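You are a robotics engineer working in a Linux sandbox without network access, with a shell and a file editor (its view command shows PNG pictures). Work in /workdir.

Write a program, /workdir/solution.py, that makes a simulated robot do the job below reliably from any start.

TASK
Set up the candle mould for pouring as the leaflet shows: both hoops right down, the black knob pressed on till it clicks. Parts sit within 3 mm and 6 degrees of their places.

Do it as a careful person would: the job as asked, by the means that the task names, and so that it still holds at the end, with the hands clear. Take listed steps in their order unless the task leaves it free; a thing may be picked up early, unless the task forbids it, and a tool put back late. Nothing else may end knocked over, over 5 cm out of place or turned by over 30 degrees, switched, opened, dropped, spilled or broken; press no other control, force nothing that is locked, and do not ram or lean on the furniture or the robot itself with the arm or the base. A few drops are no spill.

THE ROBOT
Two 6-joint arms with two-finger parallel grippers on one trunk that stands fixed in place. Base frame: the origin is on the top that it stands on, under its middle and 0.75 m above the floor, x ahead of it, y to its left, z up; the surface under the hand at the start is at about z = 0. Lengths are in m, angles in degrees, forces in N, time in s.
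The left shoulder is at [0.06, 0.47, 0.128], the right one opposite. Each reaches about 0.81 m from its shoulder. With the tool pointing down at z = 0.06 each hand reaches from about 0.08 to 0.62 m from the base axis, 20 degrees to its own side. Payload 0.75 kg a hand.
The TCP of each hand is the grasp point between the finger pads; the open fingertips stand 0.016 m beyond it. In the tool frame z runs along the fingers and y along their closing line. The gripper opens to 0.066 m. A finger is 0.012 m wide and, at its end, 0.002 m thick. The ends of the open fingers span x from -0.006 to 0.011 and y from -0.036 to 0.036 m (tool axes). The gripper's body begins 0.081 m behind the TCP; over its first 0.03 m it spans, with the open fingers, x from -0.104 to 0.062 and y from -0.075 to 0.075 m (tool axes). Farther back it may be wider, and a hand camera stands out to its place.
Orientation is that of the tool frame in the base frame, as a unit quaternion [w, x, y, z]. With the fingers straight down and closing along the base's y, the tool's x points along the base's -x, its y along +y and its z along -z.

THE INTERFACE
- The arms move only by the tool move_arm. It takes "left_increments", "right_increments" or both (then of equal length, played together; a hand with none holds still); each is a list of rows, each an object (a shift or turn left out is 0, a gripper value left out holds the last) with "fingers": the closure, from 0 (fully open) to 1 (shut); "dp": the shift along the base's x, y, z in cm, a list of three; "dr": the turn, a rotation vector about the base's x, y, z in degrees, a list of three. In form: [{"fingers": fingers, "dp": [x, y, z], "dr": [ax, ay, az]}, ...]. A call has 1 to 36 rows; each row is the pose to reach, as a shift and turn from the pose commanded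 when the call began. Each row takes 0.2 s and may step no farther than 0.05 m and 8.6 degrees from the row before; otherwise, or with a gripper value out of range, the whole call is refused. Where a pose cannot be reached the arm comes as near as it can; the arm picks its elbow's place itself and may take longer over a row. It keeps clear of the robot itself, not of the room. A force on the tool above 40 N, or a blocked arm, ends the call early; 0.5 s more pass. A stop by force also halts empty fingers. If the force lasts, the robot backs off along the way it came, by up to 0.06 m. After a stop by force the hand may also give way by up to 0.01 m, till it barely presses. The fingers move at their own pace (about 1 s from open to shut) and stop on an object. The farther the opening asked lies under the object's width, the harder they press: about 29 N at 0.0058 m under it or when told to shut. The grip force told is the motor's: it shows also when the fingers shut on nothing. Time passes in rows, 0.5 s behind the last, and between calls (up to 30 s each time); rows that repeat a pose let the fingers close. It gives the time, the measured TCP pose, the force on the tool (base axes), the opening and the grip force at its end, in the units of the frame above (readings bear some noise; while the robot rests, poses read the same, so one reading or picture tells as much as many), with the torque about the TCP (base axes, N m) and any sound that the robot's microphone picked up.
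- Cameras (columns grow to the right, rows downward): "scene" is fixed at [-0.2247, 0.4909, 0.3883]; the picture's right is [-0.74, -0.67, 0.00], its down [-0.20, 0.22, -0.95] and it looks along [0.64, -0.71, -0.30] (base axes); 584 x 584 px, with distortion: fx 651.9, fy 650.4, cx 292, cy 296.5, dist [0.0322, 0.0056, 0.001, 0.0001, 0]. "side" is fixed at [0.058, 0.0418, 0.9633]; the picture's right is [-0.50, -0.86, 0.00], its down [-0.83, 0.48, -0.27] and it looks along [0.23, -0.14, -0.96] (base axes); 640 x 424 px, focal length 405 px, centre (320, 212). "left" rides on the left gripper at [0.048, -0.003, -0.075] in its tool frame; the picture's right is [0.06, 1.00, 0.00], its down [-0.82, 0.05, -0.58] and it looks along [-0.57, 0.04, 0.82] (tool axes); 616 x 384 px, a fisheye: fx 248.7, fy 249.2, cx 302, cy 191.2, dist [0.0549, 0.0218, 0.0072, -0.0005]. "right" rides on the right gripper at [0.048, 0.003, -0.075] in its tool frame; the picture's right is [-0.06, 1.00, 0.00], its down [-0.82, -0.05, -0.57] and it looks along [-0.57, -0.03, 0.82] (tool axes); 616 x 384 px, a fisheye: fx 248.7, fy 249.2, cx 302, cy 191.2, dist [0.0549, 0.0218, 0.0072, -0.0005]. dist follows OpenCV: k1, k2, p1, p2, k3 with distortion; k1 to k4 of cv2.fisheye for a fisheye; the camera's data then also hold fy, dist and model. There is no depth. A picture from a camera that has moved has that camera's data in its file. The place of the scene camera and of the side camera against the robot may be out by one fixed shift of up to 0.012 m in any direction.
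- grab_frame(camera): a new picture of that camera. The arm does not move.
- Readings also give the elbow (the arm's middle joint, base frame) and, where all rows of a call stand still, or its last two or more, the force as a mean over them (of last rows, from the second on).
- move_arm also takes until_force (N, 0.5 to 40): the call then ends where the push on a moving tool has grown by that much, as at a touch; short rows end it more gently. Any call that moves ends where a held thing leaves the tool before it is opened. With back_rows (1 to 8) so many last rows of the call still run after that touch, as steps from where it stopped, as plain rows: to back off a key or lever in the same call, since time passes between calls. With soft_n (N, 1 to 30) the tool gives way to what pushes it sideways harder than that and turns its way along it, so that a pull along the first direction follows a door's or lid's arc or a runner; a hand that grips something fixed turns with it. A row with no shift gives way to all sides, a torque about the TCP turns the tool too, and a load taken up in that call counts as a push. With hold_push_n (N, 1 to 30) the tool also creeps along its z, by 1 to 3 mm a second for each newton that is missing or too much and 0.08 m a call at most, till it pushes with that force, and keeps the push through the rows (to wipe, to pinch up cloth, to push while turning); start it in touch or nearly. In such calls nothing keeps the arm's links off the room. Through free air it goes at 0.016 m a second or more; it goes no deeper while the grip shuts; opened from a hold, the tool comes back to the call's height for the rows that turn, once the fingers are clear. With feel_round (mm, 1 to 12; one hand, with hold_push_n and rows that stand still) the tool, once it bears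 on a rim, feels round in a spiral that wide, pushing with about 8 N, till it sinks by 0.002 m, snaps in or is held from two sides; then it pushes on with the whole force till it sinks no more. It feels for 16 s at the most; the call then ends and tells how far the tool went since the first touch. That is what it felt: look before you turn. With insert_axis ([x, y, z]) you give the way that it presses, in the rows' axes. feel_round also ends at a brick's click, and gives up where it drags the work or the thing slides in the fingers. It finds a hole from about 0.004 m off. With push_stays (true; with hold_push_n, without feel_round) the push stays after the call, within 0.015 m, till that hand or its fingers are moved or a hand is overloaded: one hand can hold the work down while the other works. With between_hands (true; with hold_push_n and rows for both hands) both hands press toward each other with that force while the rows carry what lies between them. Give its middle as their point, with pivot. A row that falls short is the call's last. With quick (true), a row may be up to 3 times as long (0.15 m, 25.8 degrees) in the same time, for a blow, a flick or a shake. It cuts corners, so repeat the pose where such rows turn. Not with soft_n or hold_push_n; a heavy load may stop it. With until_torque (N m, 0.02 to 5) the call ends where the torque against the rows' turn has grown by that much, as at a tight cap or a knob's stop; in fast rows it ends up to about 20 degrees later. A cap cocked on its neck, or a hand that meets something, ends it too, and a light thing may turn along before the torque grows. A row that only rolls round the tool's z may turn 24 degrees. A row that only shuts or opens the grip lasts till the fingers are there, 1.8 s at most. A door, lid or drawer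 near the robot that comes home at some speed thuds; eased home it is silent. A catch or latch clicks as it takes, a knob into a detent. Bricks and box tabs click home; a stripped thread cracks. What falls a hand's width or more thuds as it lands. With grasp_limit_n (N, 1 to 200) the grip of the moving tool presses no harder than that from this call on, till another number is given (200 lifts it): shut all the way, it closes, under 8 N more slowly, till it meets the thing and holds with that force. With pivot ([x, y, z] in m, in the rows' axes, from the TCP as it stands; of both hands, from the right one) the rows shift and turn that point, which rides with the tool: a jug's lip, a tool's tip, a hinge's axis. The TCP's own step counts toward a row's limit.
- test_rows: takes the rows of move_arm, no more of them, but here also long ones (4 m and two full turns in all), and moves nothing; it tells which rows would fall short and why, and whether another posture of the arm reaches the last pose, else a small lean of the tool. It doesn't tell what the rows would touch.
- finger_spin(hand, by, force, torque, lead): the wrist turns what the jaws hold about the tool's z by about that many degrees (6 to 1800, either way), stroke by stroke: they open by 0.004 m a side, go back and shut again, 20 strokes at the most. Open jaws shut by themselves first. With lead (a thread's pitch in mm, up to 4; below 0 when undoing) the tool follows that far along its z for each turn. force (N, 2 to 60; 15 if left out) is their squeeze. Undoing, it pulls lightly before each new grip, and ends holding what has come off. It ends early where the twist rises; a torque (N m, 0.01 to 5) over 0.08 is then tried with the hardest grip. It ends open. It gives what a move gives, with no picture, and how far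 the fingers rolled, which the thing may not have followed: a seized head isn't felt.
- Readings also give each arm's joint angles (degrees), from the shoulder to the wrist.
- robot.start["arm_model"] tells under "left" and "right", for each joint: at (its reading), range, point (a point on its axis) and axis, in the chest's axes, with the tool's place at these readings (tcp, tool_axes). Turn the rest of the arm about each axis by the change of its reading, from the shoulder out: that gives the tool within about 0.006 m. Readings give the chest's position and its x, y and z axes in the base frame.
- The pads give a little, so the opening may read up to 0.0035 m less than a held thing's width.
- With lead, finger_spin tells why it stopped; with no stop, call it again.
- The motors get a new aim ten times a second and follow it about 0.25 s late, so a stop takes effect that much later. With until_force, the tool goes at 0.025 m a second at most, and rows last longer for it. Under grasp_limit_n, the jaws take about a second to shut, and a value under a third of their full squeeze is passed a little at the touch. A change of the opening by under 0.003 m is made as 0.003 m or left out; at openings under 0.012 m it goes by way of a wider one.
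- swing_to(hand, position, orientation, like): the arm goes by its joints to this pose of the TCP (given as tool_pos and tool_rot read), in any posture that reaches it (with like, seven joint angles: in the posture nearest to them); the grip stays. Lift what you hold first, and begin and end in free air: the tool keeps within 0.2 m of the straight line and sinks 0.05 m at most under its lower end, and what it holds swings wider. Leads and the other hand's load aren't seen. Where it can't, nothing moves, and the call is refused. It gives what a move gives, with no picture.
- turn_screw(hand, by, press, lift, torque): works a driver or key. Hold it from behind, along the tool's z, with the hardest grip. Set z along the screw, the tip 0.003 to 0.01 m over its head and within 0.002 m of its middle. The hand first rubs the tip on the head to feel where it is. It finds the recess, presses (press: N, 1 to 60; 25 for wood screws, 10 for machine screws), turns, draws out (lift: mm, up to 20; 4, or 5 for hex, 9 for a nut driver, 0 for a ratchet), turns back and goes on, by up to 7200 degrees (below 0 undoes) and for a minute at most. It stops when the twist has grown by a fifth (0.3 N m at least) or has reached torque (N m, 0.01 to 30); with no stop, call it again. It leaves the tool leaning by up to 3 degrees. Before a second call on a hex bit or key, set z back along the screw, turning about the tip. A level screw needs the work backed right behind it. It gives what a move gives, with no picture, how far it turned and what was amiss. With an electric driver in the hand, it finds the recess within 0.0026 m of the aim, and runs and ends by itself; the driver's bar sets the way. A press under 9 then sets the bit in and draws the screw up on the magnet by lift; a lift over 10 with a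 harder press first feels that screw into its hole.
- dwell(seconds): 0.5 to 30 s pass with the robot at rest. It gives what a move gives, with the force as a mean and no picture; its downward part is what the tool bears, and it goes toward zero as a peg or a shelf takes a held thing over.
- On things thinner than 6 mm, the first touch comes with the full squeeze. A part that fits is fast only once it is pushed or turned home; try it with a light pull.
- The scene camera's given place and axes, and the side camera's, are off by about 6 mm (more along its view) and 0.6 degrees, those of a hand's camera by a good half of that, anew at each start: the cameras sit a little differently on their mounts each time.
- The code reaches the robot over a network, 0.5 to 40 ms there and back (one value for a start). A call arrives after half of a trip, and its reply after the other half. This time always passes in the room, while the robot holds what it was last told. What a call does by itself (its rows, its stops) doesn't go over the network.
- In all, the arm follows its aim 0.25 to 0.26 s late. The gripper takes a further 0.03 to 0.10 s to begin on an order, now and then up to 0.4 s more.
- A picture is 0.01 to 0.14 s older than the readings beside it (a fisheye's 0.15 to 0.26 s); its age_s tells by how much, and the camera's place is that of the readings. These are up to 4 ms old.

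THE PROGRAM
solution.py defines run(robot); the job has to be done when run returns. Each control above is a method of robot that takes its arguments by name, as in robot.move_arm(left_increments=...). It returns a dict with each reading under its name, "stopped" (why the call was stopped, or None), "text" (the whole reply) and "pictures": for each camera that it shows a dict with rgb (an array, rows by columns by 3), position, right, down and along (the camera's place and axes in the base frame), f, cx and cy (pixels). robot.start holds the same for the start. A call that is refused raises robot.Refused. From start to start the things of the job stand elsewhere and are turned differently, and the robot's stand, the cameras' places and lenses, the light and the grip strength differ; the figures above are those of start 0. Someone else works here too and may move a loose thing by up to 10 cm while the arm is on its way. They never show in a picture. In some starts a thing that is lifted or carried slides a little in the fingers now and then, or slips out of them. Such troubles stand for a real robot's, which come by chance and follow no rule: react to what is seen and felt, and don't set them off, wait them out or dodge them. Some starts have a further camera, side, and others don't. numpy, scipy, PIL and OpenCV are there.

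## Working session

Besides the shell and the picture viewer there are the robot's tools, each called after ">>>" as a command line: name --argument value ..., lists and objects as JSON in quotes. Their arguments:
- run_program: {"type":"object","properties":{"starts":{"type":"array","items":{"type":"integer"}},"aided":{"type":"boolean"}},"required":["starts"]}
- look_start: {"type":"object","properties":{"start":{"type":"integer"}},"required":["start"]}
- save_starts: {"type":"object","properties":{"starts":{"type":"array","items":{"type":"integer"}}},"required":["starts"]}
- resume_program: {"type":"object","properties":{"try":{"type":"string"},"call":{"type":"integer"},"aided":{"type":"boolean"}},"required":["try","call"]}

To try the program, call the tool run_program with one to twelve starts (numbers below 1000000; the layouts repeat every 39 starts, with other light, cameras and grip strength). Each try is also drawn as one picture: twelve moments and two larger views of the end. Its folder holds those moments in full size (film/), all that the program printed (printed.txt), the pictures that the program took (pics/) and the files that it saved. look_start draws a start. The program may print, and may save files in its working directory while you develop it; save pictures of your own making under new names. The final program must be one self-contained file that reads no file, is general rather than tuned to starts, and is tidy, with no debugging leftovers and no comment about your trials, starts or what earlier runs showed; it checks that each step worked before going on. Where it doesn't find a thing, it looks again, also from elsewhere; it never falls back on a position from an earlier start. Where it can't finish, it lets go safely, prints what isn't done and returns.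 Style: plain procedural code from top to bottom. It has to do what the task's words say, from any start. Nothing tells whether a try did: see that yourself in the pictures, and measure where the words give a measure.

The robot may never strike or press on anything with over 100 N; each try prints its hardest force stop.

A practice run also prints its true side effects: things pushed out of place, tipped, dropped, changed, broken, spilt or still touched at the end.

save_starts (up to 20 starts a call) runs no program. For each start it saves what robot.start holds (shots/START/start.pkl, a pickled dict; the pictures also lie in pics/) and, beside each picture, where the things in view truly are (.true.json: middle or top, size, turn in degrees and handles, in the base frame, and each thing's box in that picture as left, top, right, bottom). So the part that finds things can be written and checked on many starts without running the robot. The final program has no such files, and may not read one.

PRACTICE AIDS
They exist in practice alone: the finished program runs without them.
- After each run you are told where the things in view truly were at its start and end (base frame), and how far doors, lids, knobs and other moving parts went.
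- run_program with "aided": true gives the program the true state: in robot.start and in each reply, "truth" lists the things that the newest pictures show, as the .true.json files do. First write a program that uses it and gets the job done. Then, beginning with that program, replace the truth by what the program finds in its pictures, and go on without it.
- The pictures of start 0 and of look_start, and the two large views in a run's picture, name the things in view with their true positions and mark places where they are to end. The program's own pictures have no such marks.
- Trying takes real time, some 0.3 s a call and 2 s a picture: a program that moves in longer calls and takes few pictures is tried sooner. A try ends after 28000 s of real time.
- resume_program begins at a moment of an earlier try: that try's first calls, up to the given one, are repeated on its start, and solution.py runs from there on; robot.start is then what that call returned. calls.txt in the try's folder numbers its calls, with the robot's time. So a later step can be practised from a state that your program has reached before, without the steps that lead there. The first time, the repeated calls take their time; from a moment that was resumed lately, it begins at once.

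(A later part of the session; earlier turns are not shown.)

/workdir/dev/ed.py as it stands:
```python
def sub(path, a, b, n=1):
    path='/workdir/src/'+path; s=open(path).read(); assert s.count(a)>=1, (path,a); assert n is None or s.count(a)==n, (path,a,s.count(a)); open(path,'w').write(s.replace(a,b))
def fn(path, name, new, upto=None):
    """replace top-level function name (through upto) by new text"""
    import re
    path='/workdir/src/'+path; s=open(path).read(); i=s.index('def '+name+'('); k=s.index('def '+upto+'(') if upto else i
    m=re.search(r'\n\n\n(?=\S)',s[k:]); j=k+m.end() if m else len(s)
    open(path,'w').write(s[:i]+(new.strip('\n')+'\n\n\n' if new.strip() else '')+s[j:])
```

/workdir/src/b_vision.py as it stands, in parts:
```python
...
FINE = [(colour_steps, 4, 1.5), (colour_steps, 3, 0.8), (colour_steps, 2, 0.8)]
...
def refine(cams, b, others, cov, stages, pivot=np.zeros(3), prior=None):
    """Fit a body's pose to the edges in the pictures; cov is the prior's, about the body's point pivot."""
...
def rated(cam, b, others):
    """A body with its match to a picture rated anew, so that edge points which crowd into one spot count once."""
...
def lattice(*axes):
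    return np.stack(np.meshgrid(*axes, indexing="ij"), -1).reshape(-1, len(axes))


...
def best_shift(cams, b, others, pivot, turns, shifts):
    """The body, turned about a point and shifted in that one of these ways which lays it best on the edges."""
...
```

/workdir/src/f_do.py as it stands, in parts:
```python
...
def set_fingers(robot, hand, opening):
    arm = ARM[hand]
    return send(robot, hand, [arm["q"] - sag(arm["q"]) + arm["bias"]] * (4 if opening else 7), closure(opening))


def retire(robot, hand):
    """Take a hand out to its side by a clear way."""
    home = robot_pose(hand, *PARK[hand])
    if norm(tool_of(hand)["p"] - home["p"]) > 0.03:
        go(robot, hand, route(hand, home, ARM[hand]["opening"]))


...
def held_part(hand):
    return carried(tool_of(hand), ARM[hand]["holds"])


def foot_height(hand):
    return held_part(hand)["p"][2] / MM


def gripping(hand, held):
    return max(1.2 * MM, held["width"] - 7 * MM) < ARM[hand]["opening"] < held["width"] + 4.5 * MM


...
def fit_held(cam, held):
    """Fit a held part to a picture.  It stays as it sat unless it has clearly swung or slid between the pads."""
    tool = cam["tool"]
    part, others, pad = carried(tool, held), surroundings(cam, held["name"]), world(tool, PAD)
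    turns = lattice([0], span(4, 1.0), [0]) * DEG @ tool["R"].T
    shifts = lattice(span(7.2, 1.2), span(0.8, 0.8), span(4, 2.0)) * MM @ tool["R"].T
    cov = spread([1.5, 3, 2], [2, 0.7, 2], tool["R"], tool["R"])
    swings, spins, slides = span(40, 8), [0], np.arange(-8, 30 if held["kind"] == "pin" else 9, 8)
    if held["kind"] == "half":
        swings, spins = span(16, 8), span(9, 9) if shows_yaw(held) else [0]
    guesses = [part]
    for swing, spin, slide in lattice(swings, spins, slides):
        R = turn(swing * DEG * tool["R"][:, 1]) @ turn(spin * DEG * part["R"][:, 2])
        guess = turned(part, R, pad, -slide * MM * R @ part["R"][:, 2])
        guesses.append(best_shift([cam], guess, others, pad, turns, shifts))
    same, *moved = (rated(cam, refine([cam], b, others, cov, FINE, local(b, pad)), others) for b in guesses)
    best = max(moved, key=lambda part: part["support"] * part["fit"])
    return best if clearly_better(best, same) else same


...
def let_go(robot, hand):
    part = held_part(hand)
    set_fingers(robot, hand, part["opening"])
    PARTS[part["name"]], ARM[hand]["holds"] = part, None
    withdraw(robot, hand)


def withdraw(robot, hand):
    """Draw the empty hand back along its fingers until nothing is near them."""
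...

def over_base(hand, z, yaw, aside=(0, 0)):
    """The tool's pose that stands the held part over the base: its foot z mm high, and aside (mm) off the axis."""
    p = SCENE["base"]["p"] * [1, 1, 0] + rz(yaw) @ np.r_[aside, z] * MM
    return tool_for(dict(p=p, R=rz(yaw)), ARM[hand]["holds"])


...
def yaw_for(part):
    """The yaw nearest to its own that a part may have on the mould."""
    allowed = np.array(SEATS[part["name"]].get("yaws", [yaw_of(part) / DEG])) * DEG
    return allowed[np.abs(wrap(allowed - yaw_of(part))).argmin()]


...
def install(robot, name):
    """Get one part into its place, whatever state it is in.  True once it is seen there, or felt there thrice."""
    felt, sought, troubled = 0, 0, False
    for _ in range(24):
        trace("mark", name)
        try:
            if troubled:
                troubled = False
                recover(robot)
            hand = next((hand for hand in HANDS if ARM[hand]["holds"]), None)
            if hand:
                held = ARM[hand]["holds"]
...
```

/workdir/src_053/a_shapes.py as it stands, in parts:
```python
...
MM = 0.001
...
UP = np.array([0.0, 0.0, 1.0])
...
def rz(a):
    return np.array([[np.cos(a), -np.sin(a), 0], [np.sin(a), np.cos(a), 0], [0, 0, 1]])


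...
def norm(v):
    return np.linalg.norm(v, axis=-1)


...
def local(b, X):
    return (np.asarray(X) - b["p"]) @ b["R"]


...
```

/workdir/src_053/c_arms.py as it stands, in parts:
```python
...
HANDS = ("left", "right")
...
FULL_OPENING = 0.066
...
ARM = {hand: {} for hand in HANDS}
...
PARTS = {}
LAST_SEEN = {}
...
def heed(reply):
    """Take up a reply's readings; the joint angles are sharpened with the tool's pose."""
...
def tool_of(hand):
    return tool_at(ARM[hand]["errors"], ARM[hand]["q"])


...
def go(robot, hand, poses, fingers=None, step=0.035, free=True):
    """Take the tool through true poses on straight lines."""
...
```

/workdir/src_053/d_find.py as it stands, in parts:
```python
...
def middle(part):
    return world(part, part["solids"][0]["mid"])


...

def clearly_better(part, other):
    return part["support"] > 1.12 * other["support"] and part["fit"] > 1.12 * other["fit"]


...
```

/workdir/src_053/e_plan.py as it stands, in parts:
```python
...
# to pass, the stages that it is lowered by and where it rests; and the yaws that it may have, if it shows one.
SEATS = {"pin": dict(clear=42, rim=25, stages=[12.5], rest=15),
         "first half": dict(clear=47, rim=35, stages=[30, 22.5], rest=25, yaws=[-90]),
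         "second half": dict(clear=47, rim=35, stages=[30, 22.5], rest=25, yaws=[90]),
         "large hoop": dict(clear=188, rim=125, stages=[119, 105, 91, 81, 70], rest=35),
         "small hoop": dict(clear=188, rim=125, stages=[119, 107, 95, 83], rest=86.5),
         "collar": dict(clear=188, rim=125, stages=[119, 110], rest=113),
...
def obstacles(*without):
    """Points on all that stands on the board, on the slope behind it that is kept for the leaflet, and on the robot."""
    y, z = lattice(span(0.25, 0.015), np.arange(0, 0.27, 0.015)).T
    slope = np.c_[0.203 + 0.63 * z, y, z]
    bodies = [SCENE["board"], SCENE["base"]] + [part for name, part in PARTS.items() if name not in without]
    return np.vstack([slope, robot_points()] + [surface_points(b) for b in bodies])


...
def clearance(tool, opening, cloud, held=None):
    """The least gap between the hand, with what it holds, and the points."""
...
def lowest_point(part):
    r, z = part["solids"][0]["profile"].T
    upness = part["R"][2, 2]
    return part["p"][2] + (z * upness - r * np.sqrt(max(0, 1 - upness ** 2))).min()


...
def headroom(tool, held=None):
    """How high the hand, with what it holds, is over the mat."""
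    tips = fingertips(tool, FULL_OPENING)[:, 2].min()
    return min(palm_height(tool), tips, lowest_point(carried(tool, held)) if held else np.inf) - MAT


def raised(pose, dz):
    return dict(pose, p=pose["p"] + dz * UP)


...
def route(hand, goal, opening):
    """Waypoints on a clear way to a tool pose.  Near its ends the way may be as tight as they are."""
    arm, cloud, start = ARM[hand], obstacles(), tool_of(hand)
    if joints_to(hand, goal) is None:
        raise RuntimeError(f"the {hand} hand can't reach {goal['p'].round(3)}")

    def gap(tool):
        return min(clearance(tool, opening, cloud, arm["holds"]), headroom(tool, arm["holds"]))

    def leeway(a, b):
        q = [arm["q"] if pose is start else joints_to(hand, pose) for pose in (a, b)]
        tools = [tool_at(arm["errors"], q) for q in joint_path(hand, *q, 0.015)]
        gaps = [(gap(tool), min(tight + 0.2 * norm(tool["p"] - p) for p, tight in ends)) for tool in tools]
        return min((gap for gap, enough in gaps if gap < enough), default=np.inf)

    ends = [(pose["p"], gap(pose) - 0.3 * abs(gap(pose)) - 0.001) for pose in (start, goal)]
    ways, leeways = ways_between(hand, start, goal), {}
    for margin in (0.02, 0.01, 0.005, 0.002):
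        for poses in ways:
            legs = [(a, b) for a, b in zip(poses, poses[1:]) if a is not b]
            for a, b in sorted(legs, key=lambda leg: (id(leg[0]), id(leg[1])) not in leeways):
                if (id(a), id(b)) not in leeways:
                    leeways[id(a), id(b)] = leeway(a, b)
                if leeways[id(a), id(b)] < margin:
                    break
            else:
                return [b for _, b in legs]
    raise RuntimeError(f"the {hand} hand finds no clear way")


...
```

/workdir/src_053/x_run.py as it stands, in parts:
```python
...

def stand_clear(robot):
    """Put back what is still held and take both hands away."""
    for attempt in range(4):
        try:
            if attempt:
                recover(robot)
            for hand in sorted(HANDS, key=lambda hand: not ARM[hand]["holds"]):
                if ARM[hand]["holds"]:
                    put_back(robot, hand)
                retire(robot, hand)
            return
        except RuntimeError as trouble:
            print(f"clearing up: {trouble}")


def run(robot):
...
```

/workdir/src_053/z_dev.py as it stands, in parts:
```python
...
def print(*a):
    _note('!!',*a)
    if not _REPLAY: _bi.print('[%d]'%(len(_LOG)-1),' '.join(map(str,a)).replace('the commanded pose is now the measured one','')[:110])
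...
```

```bash
cd /workdir; cat src/c_arms.py; cat dev/ed.py; cat build.sh final.sh
```

```text
# ---------------------------------------------------------------- the arms

HANDS = ("left", "right")
SHOULDER = {"left": np.array([0.06, 0.47, 0.128]), "right": np.array([0.06, -0.47, 0.128])}
JOINT_SIGN = {"left": np.array([-1, 1, 1, -1, 1, -1]), "right": np.ones(6)}
UPPER_ARM, FOREARM, WRIST_TO_TCP = np.array([0.05955, 0, 0.3]), 0.3, 0.1997
WRIST_TO_TOOL = np.array([[0, 0, 1.0], [0, 1, 0], [-1, 0, 0]])
LOWEST, HIGHEST = np.array([-120, -95, 18, -165, 8, -168]) * DEG, np.array([120, 66, 172, 165, 122, 168]) * DEG
FULL_OPENING = 0.066
TRUNK_GAP = 0.08

ARM = {hand: {} for hand in HANDS}
SCENE = {}
PARTS = {}
LAST_SEEN = {}


def chain(q):
    """The tool's pose seen from the shoulder, with each joint's axis and a point on it."""
    waist = rz(q[0])
    upper = waist @ ry(q[1])
    fore = upper @ ry(q[2] - np.pi / 2)
    rolled = fore @ rx(q[3])
    hand = rolled @ ry(q[4]) @ rx(q[5])
    elbow = upper @ UPPER_ARM
    wrist = elbow + FOREARM * fore[:, 0]
    return dict(p=wrist + WRIST_TO_TCP * hand[:, 0], R=hand @ WRIST_TO_TOOL,
                axes=np.array([UP, waist[:, 1], waist[:, 1], fore[:, 0], rolled[:, 1], hand[:, 0]]),
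                points=np.array([0 * UP, 0 * UP, elbow, wrist, wrist, wrist]))


def jacobian(links, point):
    """How the joints turn (first three rows) and shift a point that rides with the tool."""
    return np.c_[links["axes"], np.cross(links["axes"], point - links["points"])].T


def joints_for(p, R):
    """The joint angles for a tool pose seen from the shoulder; None where it is out of reach."""
    wrist = p - WRIST_TO_TCP * R[:, 2]
    d, upper = norm(wrist), norm(UPPER_ARM)
    if not 0.05 < d < upper + FOREARM:
        return None
    rise = np.arctan2(wrist[2], norm(wrist[:2])) + np.arccos((upper ** 2 + d * d - FOREARM ** 2) / (2 * upper * d))
    bend = np.arccos((upper ** 2 + FOREARM ** 2 - d * d) / (2 * upper * FOREARM))
    waist = np.arctan2(wrist[1], wrist[0])
    shoulder = np.pi / 2 - rise - np.arctan2(UPPER_ARM[0], UPPER_ARM[2])
    elbow = 1.5 * np.pi - shoulder - rise - bend
    M = (rz(waist) @ ry(shoulder + elbow - np.pi / 2)).T @ R @ WRIST_TO_TOOL.T
    return np.array([waist, shoulder, elbow, np.arctan2(M[1, 0], -M[2, 0]),
                     np.arccos(np.clip(M[0, 0], -1, 1)), np.arctan2(M[0, 1], M[0, 2])])


def upright(yaw, tilt=0.0):
    """Fingers down and the camera looking along yaw; tilt swings the fingers that way too."""
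    return rz(yaw) @ ry(-tilt) @ np.diag([-1.0, 1.0, -1.0])


def sag(q):
    """How far gravity draws each joint from its aim."""
    links = chain(q)
    elbow, wrist = links["points"][2:4]
    masses = [(elbow / 2, 0.8, 2), ((elbow + wrist) / 2, 0.75, 3), (wrist + 0.09 * links["R"][:, 2], 0.9, 6)]
    torque = sum(-9.81 * mass * jacobian(links, centre)[5] * (np.arange(6) < n) for centre, mass, n in masses)
    return 0.153 * DEG * torque


def heed(reply):
    """Take up a reply's readings; the joint angles are sharpened with the tool's pose."""
    for hand in HANDS:
        w, x, y, z = reply[hand + "_tool_rot"]
        p, R = reply[hand + "_tool_pos"] - SHOULDER[hand], Rotation.from_quat([x, y, z, w]).as_matrix()
        q = np.delete(reply[hand + "_joint angles"], 2) * DEG * JOINT_SIGN[hand]
        links = chain(q)
        weight = 1 / np.repeat([6e-4, 5e-5, 8e-4], [3, 3, 6])
        A = np.vstack([jacobian(links, links["p"]), np.eye(6)]) * weight[:, None]
        b = np.r_[rotvec(R @ links["R"].T), p - links["p"], np.zeros(6)] * weight
        ARM[hand].update(q=q + np.linalg.lstsq(A, b, rcond=None)[0], opening=reply[hand + "_opening"])
    SCENE["heard"] += reply["text"].partition("heard:")[2].split("\n")[0]
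    return reply


def wake(robot):
    """Set up each arm as the readings have it, before anything is known of the board."""
    PARTS.clear()
    LAST_SEEN.clear()
    SCENE.update(board=body(BOARD), base=body(BASE), heard="")
    heed(robot.start)
    for hand in HANDS:
        arm, picture, model = ARM[hand], robot.start["pictures"][hand], robot.start["arm_model"][hand]
        tool = dict(p=np.array(robot.start[hand + "_tool_pos"]), R=np.array(model["tool_axes"]).T)
        mount = relative(tool, dict(p=picture["position"], R=picture_axes(picture)))
        arm.update(mount=dict(p=mount["p"], R=turn(rotvec(mount["R"]))), holds=None, shots=[], lens=lens_of(picture),
                   errors=no_errors(hand), aim=chain(arm["q"] - 0.8 * sag(arm["q"])), bias=np.zeros(6),
                   friction=np.array([0.27, 0.2, 0.25, 0.08, 0.1, 0.33]) * DEG, balked=[])


def lens_of(picture):
    return dict(focal=np.array([picture["f"], picture["fy"]]), centre=np.array([picture["cx"], picture["cy"]]),
                dist=picture["dist"], size=np.array(picture["rgb"].shape[1::-1]))


def picture_axes(picture):
    return np.array([picture["right"], picture["down"], picture["along"]], float).T


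def no_errors(hand):
    """An arm's errors are six joint offsets, its shoulder's place, and its camera's turn and shift on the mount."""
    return np.r_[np.zeros(6), SHOULDER[hand], np.zeros(6)]


def tool_at(errors, q):
    links = chain(q + errors[:6])
    return dict(p=links["p"] + errors[6:9], R=links["R"])


def tool_of(hand):
    return tool_at(ARM[hand]["errors"], ARM[hand]["q"])


def camera_at(arm, errors, q):
    mount = dict(p=arm["mount"]["p"] + errors[12:], R=turn(errors[9:12]) @ arm["mount"]["R"])
    return carried(tool_at(errors, q), mount)


def camera_jacobian(arm, q):
    errors = arm["errors"]
    links, J = chain(q + errors[:6]), np.zeros((6, 15))
    J[:, :6] = jacobian(links, camera_at(arm, errors, q)["p"] - errors[6:9])
    J[3:, 6:9] = np.eye(3)
    J[:, 9:] = np.kron(np.eye(2), links["R"])
    return J


def pose_camera(cam, errors):
    """Set the picture's pose, and that of the fingers in it, by the arm's errors."""
    cam.update(camera_at(ARM[cam["hand"]], errors, cam["q"]))
    cam["tool"] = tool_at(errors, cam["q"])
    cam["fingers"] = [relative(cam, f) for f in finger_bodies(cam["tool"], cam["opening"])]
    return cam


def photograph(robot, hand):
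    arm, picture = ARM[hand], robot.grab_frame(camera=hand)["pictures"][hand]
    img = blur(picture["rgb"], 0.6)
    cam = dict(lens_of(picture), hand=hand, q=arm["q"], opening=arm["opening"], img=img, green=greenness(img))
    return pose_camera(cam, arm["errors"])


def calibrate(arm):
    """Fit the arm's errors to its pictures of the board; those taken near its present pose count most."""
    here = chain(arm["shots"][-1]["q"])
    for _ in range(3):
        H = arm["prior_info"].copy()
        g = H @ (arm["prior"] - arm["errors"])
        for shot in arm["shots"]:
            there, cam = chain(shot["q"]), camera_at(arm, arm["errors"], shot["q"])
            far = min(3, norm(there["p"] - here["p"]) / 0.05 + norm(rotvec(there["R"] @ here["R"].T)))
            info = np.linalg.inv(shot["cov"] + spread(0.04, 0.2) * (1 + far) ** 2)
            miss = np.r_[rotvec(shot["R"] @ cam["R"].T), shot["p"] - cam["p"]]
            if len(arm["shots"]) > 3 and shot is not arm["shots"][-1]:
                info /= 1 + miss @ info @ miss / 25
            J = camera_jacobian(arm, shot["q"])
            H += J.T @ info @ J
            g += J.T @ info @ miss
        arm["errors"] = arm["errors"] + np.linalg.solve(H, g)
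    arm["cov"] = np.linalg.inv(H)


def things(cam=None, without=None):
    """The loose parts as last seen; a held one rides with the tool of the picture, if it is that hand's."""
    out = [part for name, part in PARTS.items() if name != without]
    for hand, arm in ARM.items():
        if arm["holds"] and arm["holds"]["name"] != without:
            out.append(carried(cam["tool"] if cam and cam["hand"] == hand else tool_of(hand), arm["holds"]))
    return out


def register(cam, guess=None):
    """Match the board in a picture and learn the arm's errors from it.  True if it matched."""
    arm = ARM[cam["hand"]]
    pose_camera(cam, arm["errors"])
    J = camera_jacobian(arm, cam["q"])
    cov = 9 * J @ arm["cov"] @ J.T + spread(0.3, 1.5)
    doubt = np.sqrt(np.trace(cov[:3, :3])) / DEG
    board = start = body(BOARD + BASE)
    if doubt > 6:
        start = best_turn(cam, board, cam["p"]) if guess is None else best_turn(cam, body(BOARD + BASE, guess), guess)
    stages = (COARSE if doubt > 2 else NEAR if doubt > 1 else []) + FINE
    found = refine([cam], start, things(cam), cov, stages, local(start, cam["p"]), start)
    if found["fit"] < 0.45 and doubt <= 2:
        doubt = 3
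        found = refine([cam], board, things(cam), spread(doubt, 15), WIDE + COARSE + NEAR + FINE, cam["p"])
    trace("register", cam, found, doubt)
    if found["fit"] < 0.45 or found["support"] < (120 if doubt > 2 else 30):
        return False
    arm["shots"].append(dict(relative(found, dict(p=cam["p"], R=cam["R"])), q=cam["q"], cov=found["cov"]))
    calibrate(arm)
    pose_camera(cam, arm["errors"])
    return True


def look(robot, hand):
    cam = photograph(robot, hand)
    register(cam)
    return cam


# ---------------------------------------------------------------- moving

def meets_trunk(hand, p, R):
    """Whether the forearm comes too near the trunk's post for a tool pose seen from the shoulder."""
    wrist, post = (p - WRIST_TO_TCP * R[:, 2])[:2], -SHOULDER[hand][:2]
    return norm(post - wrist * np.clip(post @ wrist / (wrist @ wrist), 0, 1)) < TRUNK_GAP


def joints_to(hand, pose):
    """The joint readings at which the tool truly has this pose; None where it can't."""
    errors = ARM[hand]["errors"]
    p = pose["p"] - errors[6:9]
    q = joints_for(p, pose["R"])
    if q is None or q[2] < LOWEST[2] or meets_trunk(hand, p, pose["R"]):
        return None
    q = wrap(q - errors[:6])
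    return q if (q >= LOWEST).all() and (q <= HIGHEST).all() else None


def joint_path(hand, q0, q1, step):
    """Rows from one posture to another, the TCP on a straight line, gentle at both ends."""
    errors = ARM[hand]["errors"][:6]
    a, b = chain(q0 + errors), chain(q1 + errors)
    swing = max(np.abs(q1 - q0).max(), norm(rotvec(b["R"] @ a["R"].T)))
    n = int(np.ceil(1.3 * max(norm(b["p"] - a["p"]) / step, swing / (5 * DEG)) + 0.5))
    path = []
    for t in np.arange(1, n + 1) / n:
        t = 0.5 * t + 0.25 * (1 - np.cos(np.pi * t))
        between = q0 + t * (q1 - q0) + errors
        q = joints_for(a["p"] + t * (b["p"] - a["p"]), chain(between)["R"])
        path.append((between if q is None else between + wrap(q - between)) - errors)
    return path


def send(robot, hand, aims, fingers=None):
    """Play joint aims as rows, with rows put in between where a step would be too long."""
    arm, poses = ARM[hand], []
    for q in aims:
        last, new = poses[-1] if poses else arm["aim"], chain(q)
        swing = rotvec(new["R"] @ last["R"].T)
        n = int(max(norm(new["p"] - last["p"]) / 0.048, norm(swing) / (8.3 * DEG))) + 1
        poses += [dict(p=last["p"] + t * (new["p"] - last["p"]), R=turn(t * swing) @ last["R"])
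                  for t in np.arange(1, n + 1) / n]
    for i in range(0, len(poses), 36):
        rows = [dict(dp=(100 * (pose["p"] - arm["aim"]["p"])).tolist(),
                     dr=(rotvec(pose["R"] @ arm["aim"]["R"].T) / DEG).tolist()) for pose in poses[i:i + 36]]
        if fingers is not None:
            rows = [dict(row, fingers=float(fingers)) for row in rows]
        try:
            reply = heed(robot.move_arm(**{hand + "_increments": rows}))
        except robot.Refused as refusal:
            raise RuntimeError(f"a move was refused: {refusal}") from refusal
        arm["aim"] = poses[i:i + 36][-1]
        if "out of reach" in reply["text"]:
            reply = dict(reply, stopped="a row fell short")
        if reply["stopped"]:
            arm["aim"] = chain(arm["q"] - sag(arm["q"]) + arm["bias"])
            break
    return reply


def drive(robot, hand, path, fingers=None, free=True):
    """Follow joint postures, leading each joint by its sag and friction.  Free moves tune that lead."""
    arm = ARM[hand]
    postures, aims = [arm["q"]] + path, []
    for i, q in enumerate(path):
        way = np.clip((q - postures[max(0, i - 3)]) / (0.15 * DEG), -1, 1)
        droop = sag(q)
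        neutral = q - droop + arm["bias"]
        aims.append(neutral + way * (arm["friction"] + 0.4 * np.abs(droop)))
    reply = send(robot, hand, aims + [aims[-1], aims[-1], neutral], fingers)
    miss = path[-1] - arm["q"]
    if free and not reply["stopped"]:
        miss = np.clip(miss, -0.5 * DEG, 0.5 * DEG) * (np.abs(way) == 1)
        arm["bias"] += 0.12 * miss
        arm["friction"] = np.maximum(0, arm["friction"] + 0.08 * miss * way)
    trace("drive", hand, path[-1], arm["q"], way, reply)
    if "out of reach" in reply["text"]:
        arm["balked"].append(path[-1])
    if reply["stopped"]:
        raise RuntimeError(f"the {hand} arm was stopped: {reply['stopped']}")
    return reply


def bend_elbow(robot, hand):
    """Bend a stretched arm.  Its elbow folds the right way only if the wrist has room to bend along with it."""
    arm, wrist_stop = ARM[hand], 124 * DEG
    for room in (0, 22 * DEG, 30 * DEG):
        if arm["q"][2] > 15 * DEG:
            return
        ready = arm["q"].copy()
        ready[4] = min(ready[4], wrist_stop - room)
        bent = ready + (24 * DEG - ready[2]) * np.array([0, -0.5, 1, 0, 1, 0])
        bent[4] = min(bent[4], wrist_stop)
        path = [*np.linspace(arm["q"], ready, 12 if room else 1), *np.linspace(ready, bent, 12), bent, bent]
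        send(robot, hand, [q - sag(q) for q in path])


def go(robot, hand, poses, fingers=None, step=0.035, free=True):
    """Take the tool through true poses on straight lines."""
    bend_elbow(robot, hand)
    path = [ARM[hand]["q"]]
    for pose in poses:
        q = joints_to(hand, pose)
        if q is None:
            raise RuntimeError(f"the {hand} hand can't reach {pose['p'].round(3)}")
        path += joint_path(hand, path[-1], q, step)
    return drive(robot, hand, path[1:], fingers, free)


def robot_pose(hand, x, y, z, yaw, tilt):
    """A tool pose given in the robot's own frame, with its angles in degrees."""
    return dict(p=np.array([x, y, z]) - SHOULDER[hand] + ARM[hand]["errors"][6:9], R=upright(yaw * DEG, tilt * DEG))


# ---------------------------------------------------------------- getting to know the board

SURVEY = {"right": [(0.30, -0.19, 0.26, 0, 0), (0.26, -0.13, 0.25, 15, -20), (0.38, -0.15, 0.27, -5, 14),
                    (0.38, -0.38, 0.25, 5, 14), (0.25, -0.33, 0.25, -10, -20), (0.33, -0.28, 0.25, 80, -10)],
          "left": [(0.31, 0.06, 0.25, -25, 0), (0.23, 0.04, 0.24, -10, -16), (0.25, 0.17, 0.24, 5, -20),
                   (0.38, 0.12, 0.25, 10, 14), (0.33, 0.16, 0.24, -85, -5)]}
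SURVEY_SHIFTS = [(0, 0, 0, 0, 0), (0.03, 0, 0.01, 15, 6), (0.02, 0, 0, -15, 10)]
PARK = {"left": (0.30, 0.42, 0.25, -10, 0), "right": (0.30, -0.50, 0.25, 0, 0)}


def park(robot, hand):
    """Take a hand that is high over the board straight out to its side."""
    go(robot, hand, [robot_pose(hand, *PARK[hand])])


def survey_poses(hand, shift):
    poses = [robot_pose(hand, *np.add(pose, shift)) for pose in SURVEY[hand]]
    return [pose for pose in poses if joints_to(hand, pose) is not None]


def survey(robot, hand, shift):
    cams = []
    for pose in survey_poses(hand, shift):
        go(robot, hand, [pose], fingers=0)
        cams.append(photograph(robot, hand))
    park(robot, hand)
    return cams


def learn_arm(hand, cams, base):
    """Calibrate an arm from its survey; base is the base's rough place in the robot's frame.  True if it worked."""
    arm = ARM[hand]
    mount, mount_cov = fit_mount(cams, arm["mount"])
    cov = np.diag(np.r_[np.array([3, 1.5, 1.5, 3, 2, 3]) * DEG, 0.02, 0.02, 0.003, np.zeros(6)] ** 2)
    cov[9:, 9:] = mount_cov + spread(0.05, 0.1)
    prior = np.r_[np.zeros(6), SHOULDER[hand] - np.r_[base, 0], mount]
    arm.update(prior=prior, prior_info=np.linalg.inv(cov), errors=prior, cov=cov, shots=[])
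    spots = [spot_base(pose_camera(cam, prior)) for cam in cams]
    waiting = sorted(range(len(cams)), key=lambda i: -spots[i][1])
    for _ in range(2):
        for i in list(waiting):
            guess = np.r_[spots[i][0], 0] if not arm["shots"] and spots[i][1] > 1 else None
            if register(cams[i], guess):
                waiting.remove(i)
    for cam in cams:
        pose_camera(cam, arm["errors"])
    return len(arm["shots"]) > 2


def get_bearings(robot):
    """Photograph the board with both hands and calibrate both arms on it.  If that fails, look from elsewhere."""
    for shift in SURVEY_SHIFTS:
        try:
            park(robot, "left")
            right, left = survey(robot, "right", shift), survey(robot, "left", shift)
        except RuntimeError as trouble:
            print(f"looking round: {trouble}")
            continue
        base = max((spot_base(cam) for cam in right), key=lambda spot: spot[1])[0]
        if learn_arm("right", right, base):
            if learn_arm("left", left, (SHOULDER["right"] - ARM["right"]["errors"][6:9])[:2]):
                return right + left
        for hand in HANDS:
            ARM[hand]["errors"] = no_errors(hand)
    raise LookupError("the board is nowhere to be seen")


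def sub(path, a, b, n=1):
    path='/workdir/src/'+path; s=open(path).read(); assert s.count(a)>=1, (path,a); assert n is None or s.count(a)==n, (path,a,s.count(a)); open(path,'w').write(s.replace(a,b))
def fn(path, name, new, upto=None):
    """replace top-level function name (through upto) by new text"""
    import re
    path='/workdir/src/'+path; s=open(path).read(); i=s.index('def '+name+'('); k=s.index('def '+upto+'(') if upto else i
    m=re.search(r'\n\n\n(?=\S)',s[k:]); j=k+m.end() if m else len(s)
    open(path,'w').write(s[:i]+(new.strip('\n')+'\n\n\n' if new.strip() else '')+s[j:])
#!/bin/bash
cd /workdir; cat src/[a-w]_*.py src/${1:-x_run}.py src/z_dev.py > solution.py
#!/bin/bash
cd /workdir; python3 - <<'PY'
import glob,re
parts=[open(f).read().strip('\n') for f in sorted(glob.glob('src/[a-w]_*.py'))+['src/x_run.py']]
s='\n\n\n'.join(parts)+'\n'
s=re.sub(r'^ +trace\(.*\)\n','',s,flags=re.M)
open('solution.py','w').write(s)
PY
```

```bash
cd /workdir; sed -n 150,281p src/b_vision.py; grep -n "held pic1[3-7]\|held pic6[4-6]\|foot\|!!" runs/030_start190/notes.txt | head -50; cat dev/t61.py; cat dev/collect.py
```

```text
def rated(cam, b, others):
    """A body with its match to a picture rated anew, so that edge points which crowd into one spot count once."""
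    edges = seen_edges(cam, b, others)
    if not len(edges["uv"]):
        return dict(b, support=0, fit=0)
    weight = match(np.zeros(len(edges["uv"])), *colour_steps(cam, edges, 2), 0.8)[1]
    _, spot, crowd = np.unique(edges["uv"] // 3, axis=0, return_inverse=True, return_counts=True)
    support = weight @ (1 / crowd[spot.ravel()])
    return dict(b, support=support, fit=support / (len(crowd) + 5))


def grain(cam):
    """At each pixel, the direction of the colour step (as a doubled angle), of length 1 where it is clear."""
    if "grain" not in cam:
        img = blur(cam["img"], 0.7)
        gy, gx = np.gradient(img, axis=(0, 1))
        field = np.dstack([(gx * gx - gy * gy).sum(2), 2 * (gx * gy).sum(2)])
        field /= (norm(field) + (2 + 0.02 * img.mean(2)) ** 2)[..., None]
        cam["grain"] = blur(field, 0.6)
    return cam["grain"]


def lattice(*axes):
    return np.stack(np.meshgrid(*axes, indexing="ij"), -1).reshape(-1, len(axes))


def span(reach, step):
    return np.arange(-int(reach / step), int(reach / step) + 1) * step


def best_shift(cams, b, others, pivot, turns, shifts):
    """The body, turned about a point and shifted in that one of these ways which lays it best on the edges."""
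    score = np.zeros((len(turns), len(shifts)))
    for cam in cams:
        edges = seen_edges(cam, b, others, 5.0)
        nx, ny = edges["across"].T
        for i, R in enumerate(turn(turns)):
            uv = project(cam, (world(b, edges["X"]) - pivot) @ R.T + pivot + shifts[:, None])
            score[i] += (sample(grain(cam), uv) * np.c_[nx * nx - ny * ny, 2 * nx * ny]).sum((1, 2))
    i, k = np.unravel_index(score.argmax(), score.shape)
    return turned(b, turn(turns[i]), pivot, shifts[k])


def finger_points(opening, count):
    """Points on both fingers' edges, and the edges' directions; the far ones show only when well open."""
    edges = FINGER_EDGES[:count] * MM
    X = np.vstack([A + np.outer(np.linspace(0.08, 0.92, int(norm(B - A) / (1.2 * MM))), B - A) for A, B in edges])
    T = np.vstack([np.tile(B - A, (int(norm(B - A) / (1.2 * MM)), 1)) for A, B in edges])
    X = X + [0, opening / 2, 0]
    return np.vstack([X, X * [1, -1, 1]]), np.vstack([T, T * [1, -1, 1]])


def fit_mount(cams, mount):
    """Where the camera truly sits on its hand, from the open fingers' edges: its offset and covariance."""
    def pixels(X, x):
        return project(dict(cams[0], R=turn(x[:3]) @ mount["R"], p=mount["p"] + x[3:]), X)

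    def edges_at(count, x):
        X, T = finger_points(np.mean([cam["opening"] for cam in cams]), count)
        along = pixels(X + 1e-4 * T, x) - pixels(X, x)
        return dict(X=X, uv=pixels(X, x), across=along[:, ::-1] * [-1, 1] / norm(along)[:, None])

    dark = blur(np.mean([np.log(cam["img"].max(2) + 10) for cam in cams], 0), 2.0)
    edges = edges_at(3, np.zeros(6))
    outward = edges["across"] * np.repeat([3, -3], len(edges["X"]) // 2)[:, None]
    steps = np.arange(-10, 10.1, 1.25) * MM
    shifts = np.stack(np.meshgrid(steps, steps, steps), -1).reshape(-1, 1, 3)
    uv = pixels(edges["X"] - shifts, np.zeros(6))
    contrast = np.clip(sample(dark, uv + outward) - sample(dark, uv - outward), -0.6, 0.6)
    x = np.r_[0, 0, 0, shifts[(contrast * in_view(cams[0], uv)).sum(1).argmax(), 0]]
    info = np.linalg.inv(spread(0.3, 4))
    for reach, scale in [(6, 2.5)] * 3 + [(4, 1.3)] * 3 + [(3, 0.8)] * 3:
        edges = edges_at(len(FINGER_EDGES), x)
        J = 1e6 * np.array([((pixels(edges["X"], x + 1e-6 * a) - edges["uv"]) * edges["across"]).sum(1)
                            for a in np.eye(6)]).T
        H, g = info.copy(), info @ x
        for cam in cams:
            left, weight = match(np.zeros(len(J)), *colour_steps(cam, edges, reach), scale)
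            weight = weight * in_view(cam, edges["uv"]) / len(cams)
            H += J.T @ (J * weight[:, None])
            g += J.T @ (weight * left)
        x = x - np.linalg.solve(H, g)
    return x, np.linalg.inv(H)


def best_turn(cam, b, pivot):
    """The body, turned about a point by up to 8 degrees so that its outline best matches the mat's."""
    edges = seen_edges(cam, b, [], 5.0)
    edges = select(edges, edges["to_green"] != 0)
    W = world(b, edges["X"])
    moves = np.stack([1e4 * (project(cam, W + 1e-4 * np.cross(a, W - pivot)) - edges["uv"]) for a in np.eye(3)])
    angles = np.arange(-8, 8.1, 0.8) * DEG
    turns = np.stack(np.meshgrid(angles, angles, angles), -1).reshape(-1, 3)
    uv = edges["uv"] + np.tensordot(turns, moves, 1)
    green, side = blur(cam["green"], 2.0), 3 * edges["across"] * edges["to_green"][:, None]
    return turned(b, turn(turns[(sample(green, uv + side) - sample(green, uv - side)).sum(1).argmax()]), pivot)


def plan_view(cam, image, grid, z):
    """The image as it falls on a level plane, and where that plane is in sight."""
    uv = project(cam, np.dstack([grid, np.full(grid.shape[:2], z)]))
    return sample(image, uv), in_view(cam, uv) & (sample(free_of_fingers(cam), uv) > 0.99)


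def free_of_fingers(cam):
    if "free" not in cam:
        height, width = cam["green"].shape
        uv = np.stack(np.meshgrid(np.arange(0.0, width, 4), np.arange(0.0, height, 4)), -1) + 1.5
        free = np.isinf(cast(own_fingers(cam), cam["p"], rays_of(cam, uv).reshape(-1, 3))[0])
        free = cv2.erode(free.reshape(uv.shape[:2]).astype(np.float32), np.ones((3, 3)))
        cam["free"] = cv2.resize(free, (width, height))
    return cam["free"]


def ground_grid(centre, half_x, half_y, step):
    xs, ys = np.arange(-half_x, half_x, step), np.arange(-half_y, half_y, step)
    return np.stack(np.meshgrid(centre[0] + xs, centre[1] + ys, indexing="ij"), -1)


def spot_base(cam):
    """The likeliest place of the base, a square that is not green with mat all round it, and its score."""
    grid = ground_grid(cam["p"], 0.35, 0.4, 4 * MM)
    green, seen = plan_view(cam, cam["green"], grid, 18 * MM)
    value = ((2 * green - 1) * seen).astype(np.float32)
    inner, gap, outer = (cv2.boxFilter(value, -1, (n, n), normalize=False) for n in (25, 31, 41))
    score = (outer - gap) / (41 ** 2 - 31 ** 2) - inner / 25 ** 2
    best = np.unravel_index(score.argmax(), score.shape)
    return grid[best], score[best]


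13:  held pic14 pin 0.43/173 at (1.9 0.2 40.6) change (-1.0 0.1 -0.1) (-0.1 -0.2 0.0)
15:  foot dip (-0.2 -1.0 23.7) [-0.3, -1.1, 0.0]
16:  held pic15 pin 0.43/172 at (0.4 -1.0 30.6) change (-0.3 -0.3 -0.0) (0.1 -0.2 -0.0)
18:  foot dip (-1.1 -0.2 20.8) [-2.1, -3.3, -4.1]
19:  foot 12.5 (0.6 0.7 14.7) [2.9, 1.9, -0.3]
30:!! first half: dropped by the harness
41:  foot put (159.1 -179.6 9.0) [-6.0, -4.9, 0.2]
52:  foot 30 (-0.1 -0.5 29.6) [-0.1, 0.5, 0.1]
53:  foot 22.5 (0.6 1.5 24.9) [3.3, 4.5, 4.2]
65:  foot put (-119.6 120.8 8.4) [2.1, -3.7, 2.0]
76:  foot 30 (-0.7 -1.1 28.5) [1.4, 1.8, -1.9]
77:  foot 22.5 (-0.6 0.7 24.6) [-2.1, -2.8, -0.2]
90:  foot 119 (-0.4 -0.2 118.7) [-1.0, -1.3, -2.0]
91:  foot 105 (0.7 0.0 105.6) [1.4, 0.6, -0.9]
92:  foot 91 (0.2 -0.2 90.8) [1.2, 0.5, -0.6]
93:  foot 81 (0.2 0.2 80.3) [2.3, 3.5, -1.4]
94:  foot 70 (0.4 -0.1 70.2) [1.0, 1.2, 0.0]
107:  foot 119 (-0.7 -0.3 118.1) [-3.4, -4.0, -2.6]
108:  foot 107 (-1.2 -0.1 106.6) [1.5, 1.6, -0.3]
109:  foot 95 (-0.3 0.1 96.3) [1.1, -0.3, 0.2]
110:  foot 83 (0.1 1.0 87.0) [-0.5, -0.2, 2.2]
123:  foot 119 (0.1 -1.2 118.5) [-0.7, -0.9, -0.8]
124:  foot 110 (0.7 1.3 113.6) [0.1, 0.5, 1.0]
135:!! bar: dropped by the harness
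144:  held pic64 bar 0.38/73 at (-2.0 -0.8 177.2) change (-0.2 0.4 1.1) (-1.7 11.4 0.1)
145:!! bar: it has swung in the fingers
147:  held pic65 bar 0.42/82 at (-0.0 0.2 185.4) change (-0.3 0.2 0.5) (-0.9 0.2 0.1)
149:  foot 165 (-0.4 0.1 165.2) [1.3, 0.8, -0.2]
150:  foot 153 (-1.2 -1.3 152.7) [1.0, 0.0, -1.5]
151:  foot 138 (0.0 0.5 141.4) [0.2, -0.1, 0.6]
160:  foot ease (-0.8 -0.7 139.8) [1.3, -0.3, 1.6]
172:!! knob: dropped by the harness
183:  foot 165 (-0.5 -0.4 163.0) [4.4, 3.7, 0.0]
184:  foot 156 (0.2 0.1 158.5) [3.6, 3.7, 4.8]
186:  foot 152 (0.1 0.2 157.6) [0.3, -0.8, 4.7]
190:!! The mould is set up.
from rp import *
import json
S=load(); S._HOOK[:]=[]; MM,DEG=S.MM,S.DEG
F=Fake('055_start644')
class Stop(BaseException): pass
def hook(tag,*a):
    if tag=='mark': raise Stop()
S._HOOK.append(hook)
try: S.run(F)
except Stop: pass
S._HOOK[:]=[]
print({k:np.round(v['p']*1e3) for k,v in S.PARTS.items()})
S.PARTS['pin']=S.in_place('pin')
lost=[n for n in('first half','second half') if S.PARTS[n]['p'][0]<-0.1][0]; print(lost)
d='/workdir/runs/054_start644/pics/'
def cam_of(f,hand='left'):
    j=json.load(open(d+f+'.json')); arm=S.ARM[hand]
    c=dict(p=np.array(j['position']),R=S.turn(S.rotvec(np.array([j['right'],j['down'],j['along']]).T)))
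    tool=S.tool_for(c,arm['mount']); q=S.joints_for(tool['p']-S.SHOULDER[hand],tool['R'])
    img=S.blur(np.array(Image.open(d+f+'.png').convert('RGB')),0.6)
    cam=S.pose_camera(dict(arm['lens'],hand=hand,q=q,opening=.066,img=img,green=S.greenness(img)),arm['errors']); S.register(cam); return cam
ims=[]
S.PARTS.pop(lost)
for a,b in (('087','090'),('093','095'),('098','100'),('130','132')):
    cams=[cam_of(a+'_left'),cam_of(b+'_left')]
    ok=S.find(cams,lost); P=S.PARTS[lost]
    cost,h,held=S.take_plan(lost,P,S.obstacles(lost),S.HANDS,2)
    print(a,ok,'%.2f/%.0f'%(P['fit'],P['support']),P['p']*1e3,'x axis',P['R'][:,0],'z axis',P['R'][:,2],'cost',cost,h,held and (held['pinch']*1e3,S.tilt_of(held)/DEG))
    ims.append(draw(cams[1],[(S.seen_edges(cams[1],P,S.surroundings(None,lost))['uv'],(255,0,255))],3,(250,10,450,140),text=a))
    pickle.dump((S.ARM,S.SCENE,dict(S.PARTS)),open(f'/tmp/lying_{a}.pkl','wb'))
    S.PARTS.pop(lost)
tile(ims,2)
"""Replay runs with their own solution.py and store every picture with the state at that time."""
from rp import *
import copy,io,contextlib
def collect(run):
    out=f'/workdir/runs/{run}/cams.pkl'
    if os.path.exists(out): return pickle.load(open(out,'rb'))
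    S=load(f'/workdir/runs/{run}/solution.py'); D=dict(events=[],survey=None)
    def slim(cam): return {k:v for k,v in cam.items() if k not in('img','green','looks','grain','free')}
    def hook(tag,*a):
        if tag in('fit','held','judge'): D['events'].append(dict(tag=tag,pic=S._npic(),cam=slim(a[0]),part=a[1],was=a[2],PARTS=dict(S.PARTS),SCENE=dict(S.SCENE),holds={h:S.ARM[h]['holds'] for h in S.HANDS}))
    D['looks']={}; lk=S.look
    def l(robot,hand):
        c=lk(robot,hand); D['looks'][S._npic()]=dict(cam=slim(c),PARTS=dict(S.PARTS),SCENE=dict(S.SCENE),holds={h:S.ARM[h]['holds'] for h in S.HANDS}); return c
    S.look=l
    gb=S.get_bearings
    def g(robot):
        c=gb(robot); D['survey']=[slim(x) for x in c]; return c
    S.get_bearings=g; S._HOOK.append(hook); F=Fake(run)
    with contextlib.redirect_stdout(io.StringIO()):
        try: S.run(F)
        except End: pass
    D['rgb']=[list(r['pictures'].values())[0]['rgb'] for n,k,r in F.L if n=='grab_frame']
    pickle.dump(D,open(out,'wb')); return D
def full(S,D,cam,pic):
    img=S.blur(D['rgb'][pic-1],0.6); return dict(cam,img=img,green=S.greenness(img))
def survey(S,D): return [full(S,D,c,i+1) for i,c in enumerate(D['survey'])]
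def state(S,e):
    S.PARTS.clear(); S.PARTS.update(e['PARTS']); S.SCENE.update(e['SCENE'])
    for h in S.HANDS: S.ARM[h]['holds']=e['holds'][h]
if __name__=='__main__':
    from multiprocessing import Pool
    def f(r): collect(r); return r
    with Pool(2) as p: print(p.map(f,sys.argv[1:]))
```

```bash
cd /workdir/dev; cat > e70.py <<'EOF'
from ed import *
sub('d_find.py','''def clearly_better(part, other):
    return part["support"] > 1.12 * other["support"] and part["fit"] > 1.12 * other["fit"]
''','''def clearly_better(part, other, by=1.12):
    return part["support"] > by * other["support"] and part["fit"] > by * other["fit"]
''')
sub('f_do.py','''    guesses = [part]
    for swing, spin, slide in lattice(swings, spins, slides):''','''    guesses = [part, best_shift([cam], part, others, pad, turns, shifts)]
    for swing, spin, slide in lattice(swings, spins, slides):''')
sub('f_do.py','''    same, *moved = (rated(cam, refine([cam], b, others, cov, FINE, local(b, pad)), others) for b in guesses)
    best = max(moved, key=lambda part: part["support"] * part["fit"])
    return best if clearly_better(best, same) else same
''','''    same, near, *far = (rated(cam, refine([cam], b, others, cov, FINE, local(b, pad)), others) for b in guesses)
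    near, far = near if clearly_better(near, same) else same, max(far, key=lambda part: part["support"] * part["fit"])
    return far if clearly_better(far, near, 1.2) else near
''')
fn('f_do.py','recover','''
def back_off(robot, hand):
    """Lift the held part clear of the mould; a half also goes back to its own side of the pin."""
    part = held_part(hand)
    up = raised(tool_of(hand), max(0, SEATS[part["name"]]["clear"] * MM - lowest_point(part)))
    out = 0.05 * (part["kind"] == "half") * rz(yaw_for(part))[:, 0]
    go(robot, hand, [up, dict(up, p=up["p"] + out)], step=0.01, free=False)


def recover(robot):
    """After a mishap: give up a part that has left the fingers, free one that hasn't, and draw an empty hand back."""
    for hand, arm in ARM.items():
        if arm["holds"]:
            heed(robot.dwell(seconds=1.5))
            part = held_part(hand)
            if not gripping(hand, part):
                LAST_SEEN[part["name"]], arm["holds"] = middle(part) * [1, 1, 0], None
                if norm(part["p"][:2]) < 0.02:
                    PARTS[part["name"]] = dict(part, p=part["p"] * UP, R=rz(yaw_for(part)), guessed=True)
            elif norm(middle(part)[:2]) < 0.04:
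                back_off(robot, hand)
            elif clearance(tool_of(hand), arm["opening"], obstacles(), arm["holds"]) < 3 * MM and foot_height(hand) < 80:
                go(robot, hand, [raised(tool_of(hand), 0.03)], step=0.01, free=False)
        if not arm["holds"] and tool_of(hand)["p"][2] < 0.2:
            set_fingers(robot, hand, min(FULL_OPENING, arm["opening"] + 0.006))
            withdraw(robot, hand)
''')
sub('f_do.py','''def over_base(hand''','''def let_down(robot, hand):
    """Lower the held part straight down until it meets something, and let go of it there."""
    for _ in range(40):
        room = headroom(tool_of(hand), ARM[hand]["holds"])
        goal = raised(tool_of(hand), -min(room, 0.008))
        go(robot, hand, [goal], step=0.004, free=False)
        if room < 0.008 or tool_of(hand)["p"][2] > goal["p"][2] + 0.0035:
            break
    let_go(robot, hand)


def over_base(hand''')
sub('f_do.py','for _ in range(24):','for _ in range(40):')
fn('x_run.py','stand_clear','''
def stand_clear(robot):
    """Put back what is still held, or failing that set it down where it is, and take both hands away."""
    for attempt, release in enumerate([put_back, put_back, let_down, let_down, let_go]):
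        try:
            if attempt in (1, 3):
                recover(robot)
            for hand in sorted(HANDS, key=lambda hand: not ARM[hand]["holds"]):
                if ARM[hand]["holds"]:
                    release(robot, hand)
                retire(robot, hand)
            return
        except RuntimeError as trouble:
            print(f"clearing up: {trouble}")
''')
sub('e_plan.py','"pin": dict(clear=42,','"pin": dict(clear=60,')
sub('e_plan.py','''    for margin in (0.02, 0.01, 0.005, 0.002):
''','''    may_slide = arm["holds"] and arm["holds"]["kind"] == "pin"
    for margin in (0.03 if may_slide else 0.02, 0.02, 0.01, 0.005, 0.002):
''')
EOF
python3 e70.py; cd ..; ./build.sh; cd dev; export OMP_NUM_THREADS=1 OPENBLAS_NUM_THREADS=1; timeout 500 python3 t61.py
```

```text
cpu 37 s, calls 25, pictures 11
{'knob': array([ -4., 283.,   9.]), 'bar': array([  72., -298.,    8.]), 'collar': array([ 121., -225.,    9.]), 'small hoop': array([-111., -259.,    9.]), 'large hoop': array([ -91., -126.,    9.]), 'second half': array([-138.,  203.,    9.]), 'first half': array([-55.,  95.,   9.]), 'pin': array([ 124., -102.,    9.])}
second half
087 True 0.45/54 [-131.93  226.9     6.28] x axis [-0.    0.04  1.  ] z axis [-0.1   0.99 -0.04] cost inf None None
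093 True 0.48/58 [-132.2   227.02    3.58] x axis [-0.02 -0.01  1.  ] z axis [-0.1   1.    0.01] cost inf None None
098 True 0.50/60 [-132.04  227.33    3.33] x axis [-0.01 -0.01  1.  ] z axis [-0.1   1.    0.01] cost inf None None
130 True 0.34/40 [-132.86  227.57    5.74] x axis [-0.01  0.01  1.  ] z axis [-0.08  1.   -0.01] cost 19.62966314779044 left (array([10.5,  0. , 35. ]), np.float64(95.0))
```

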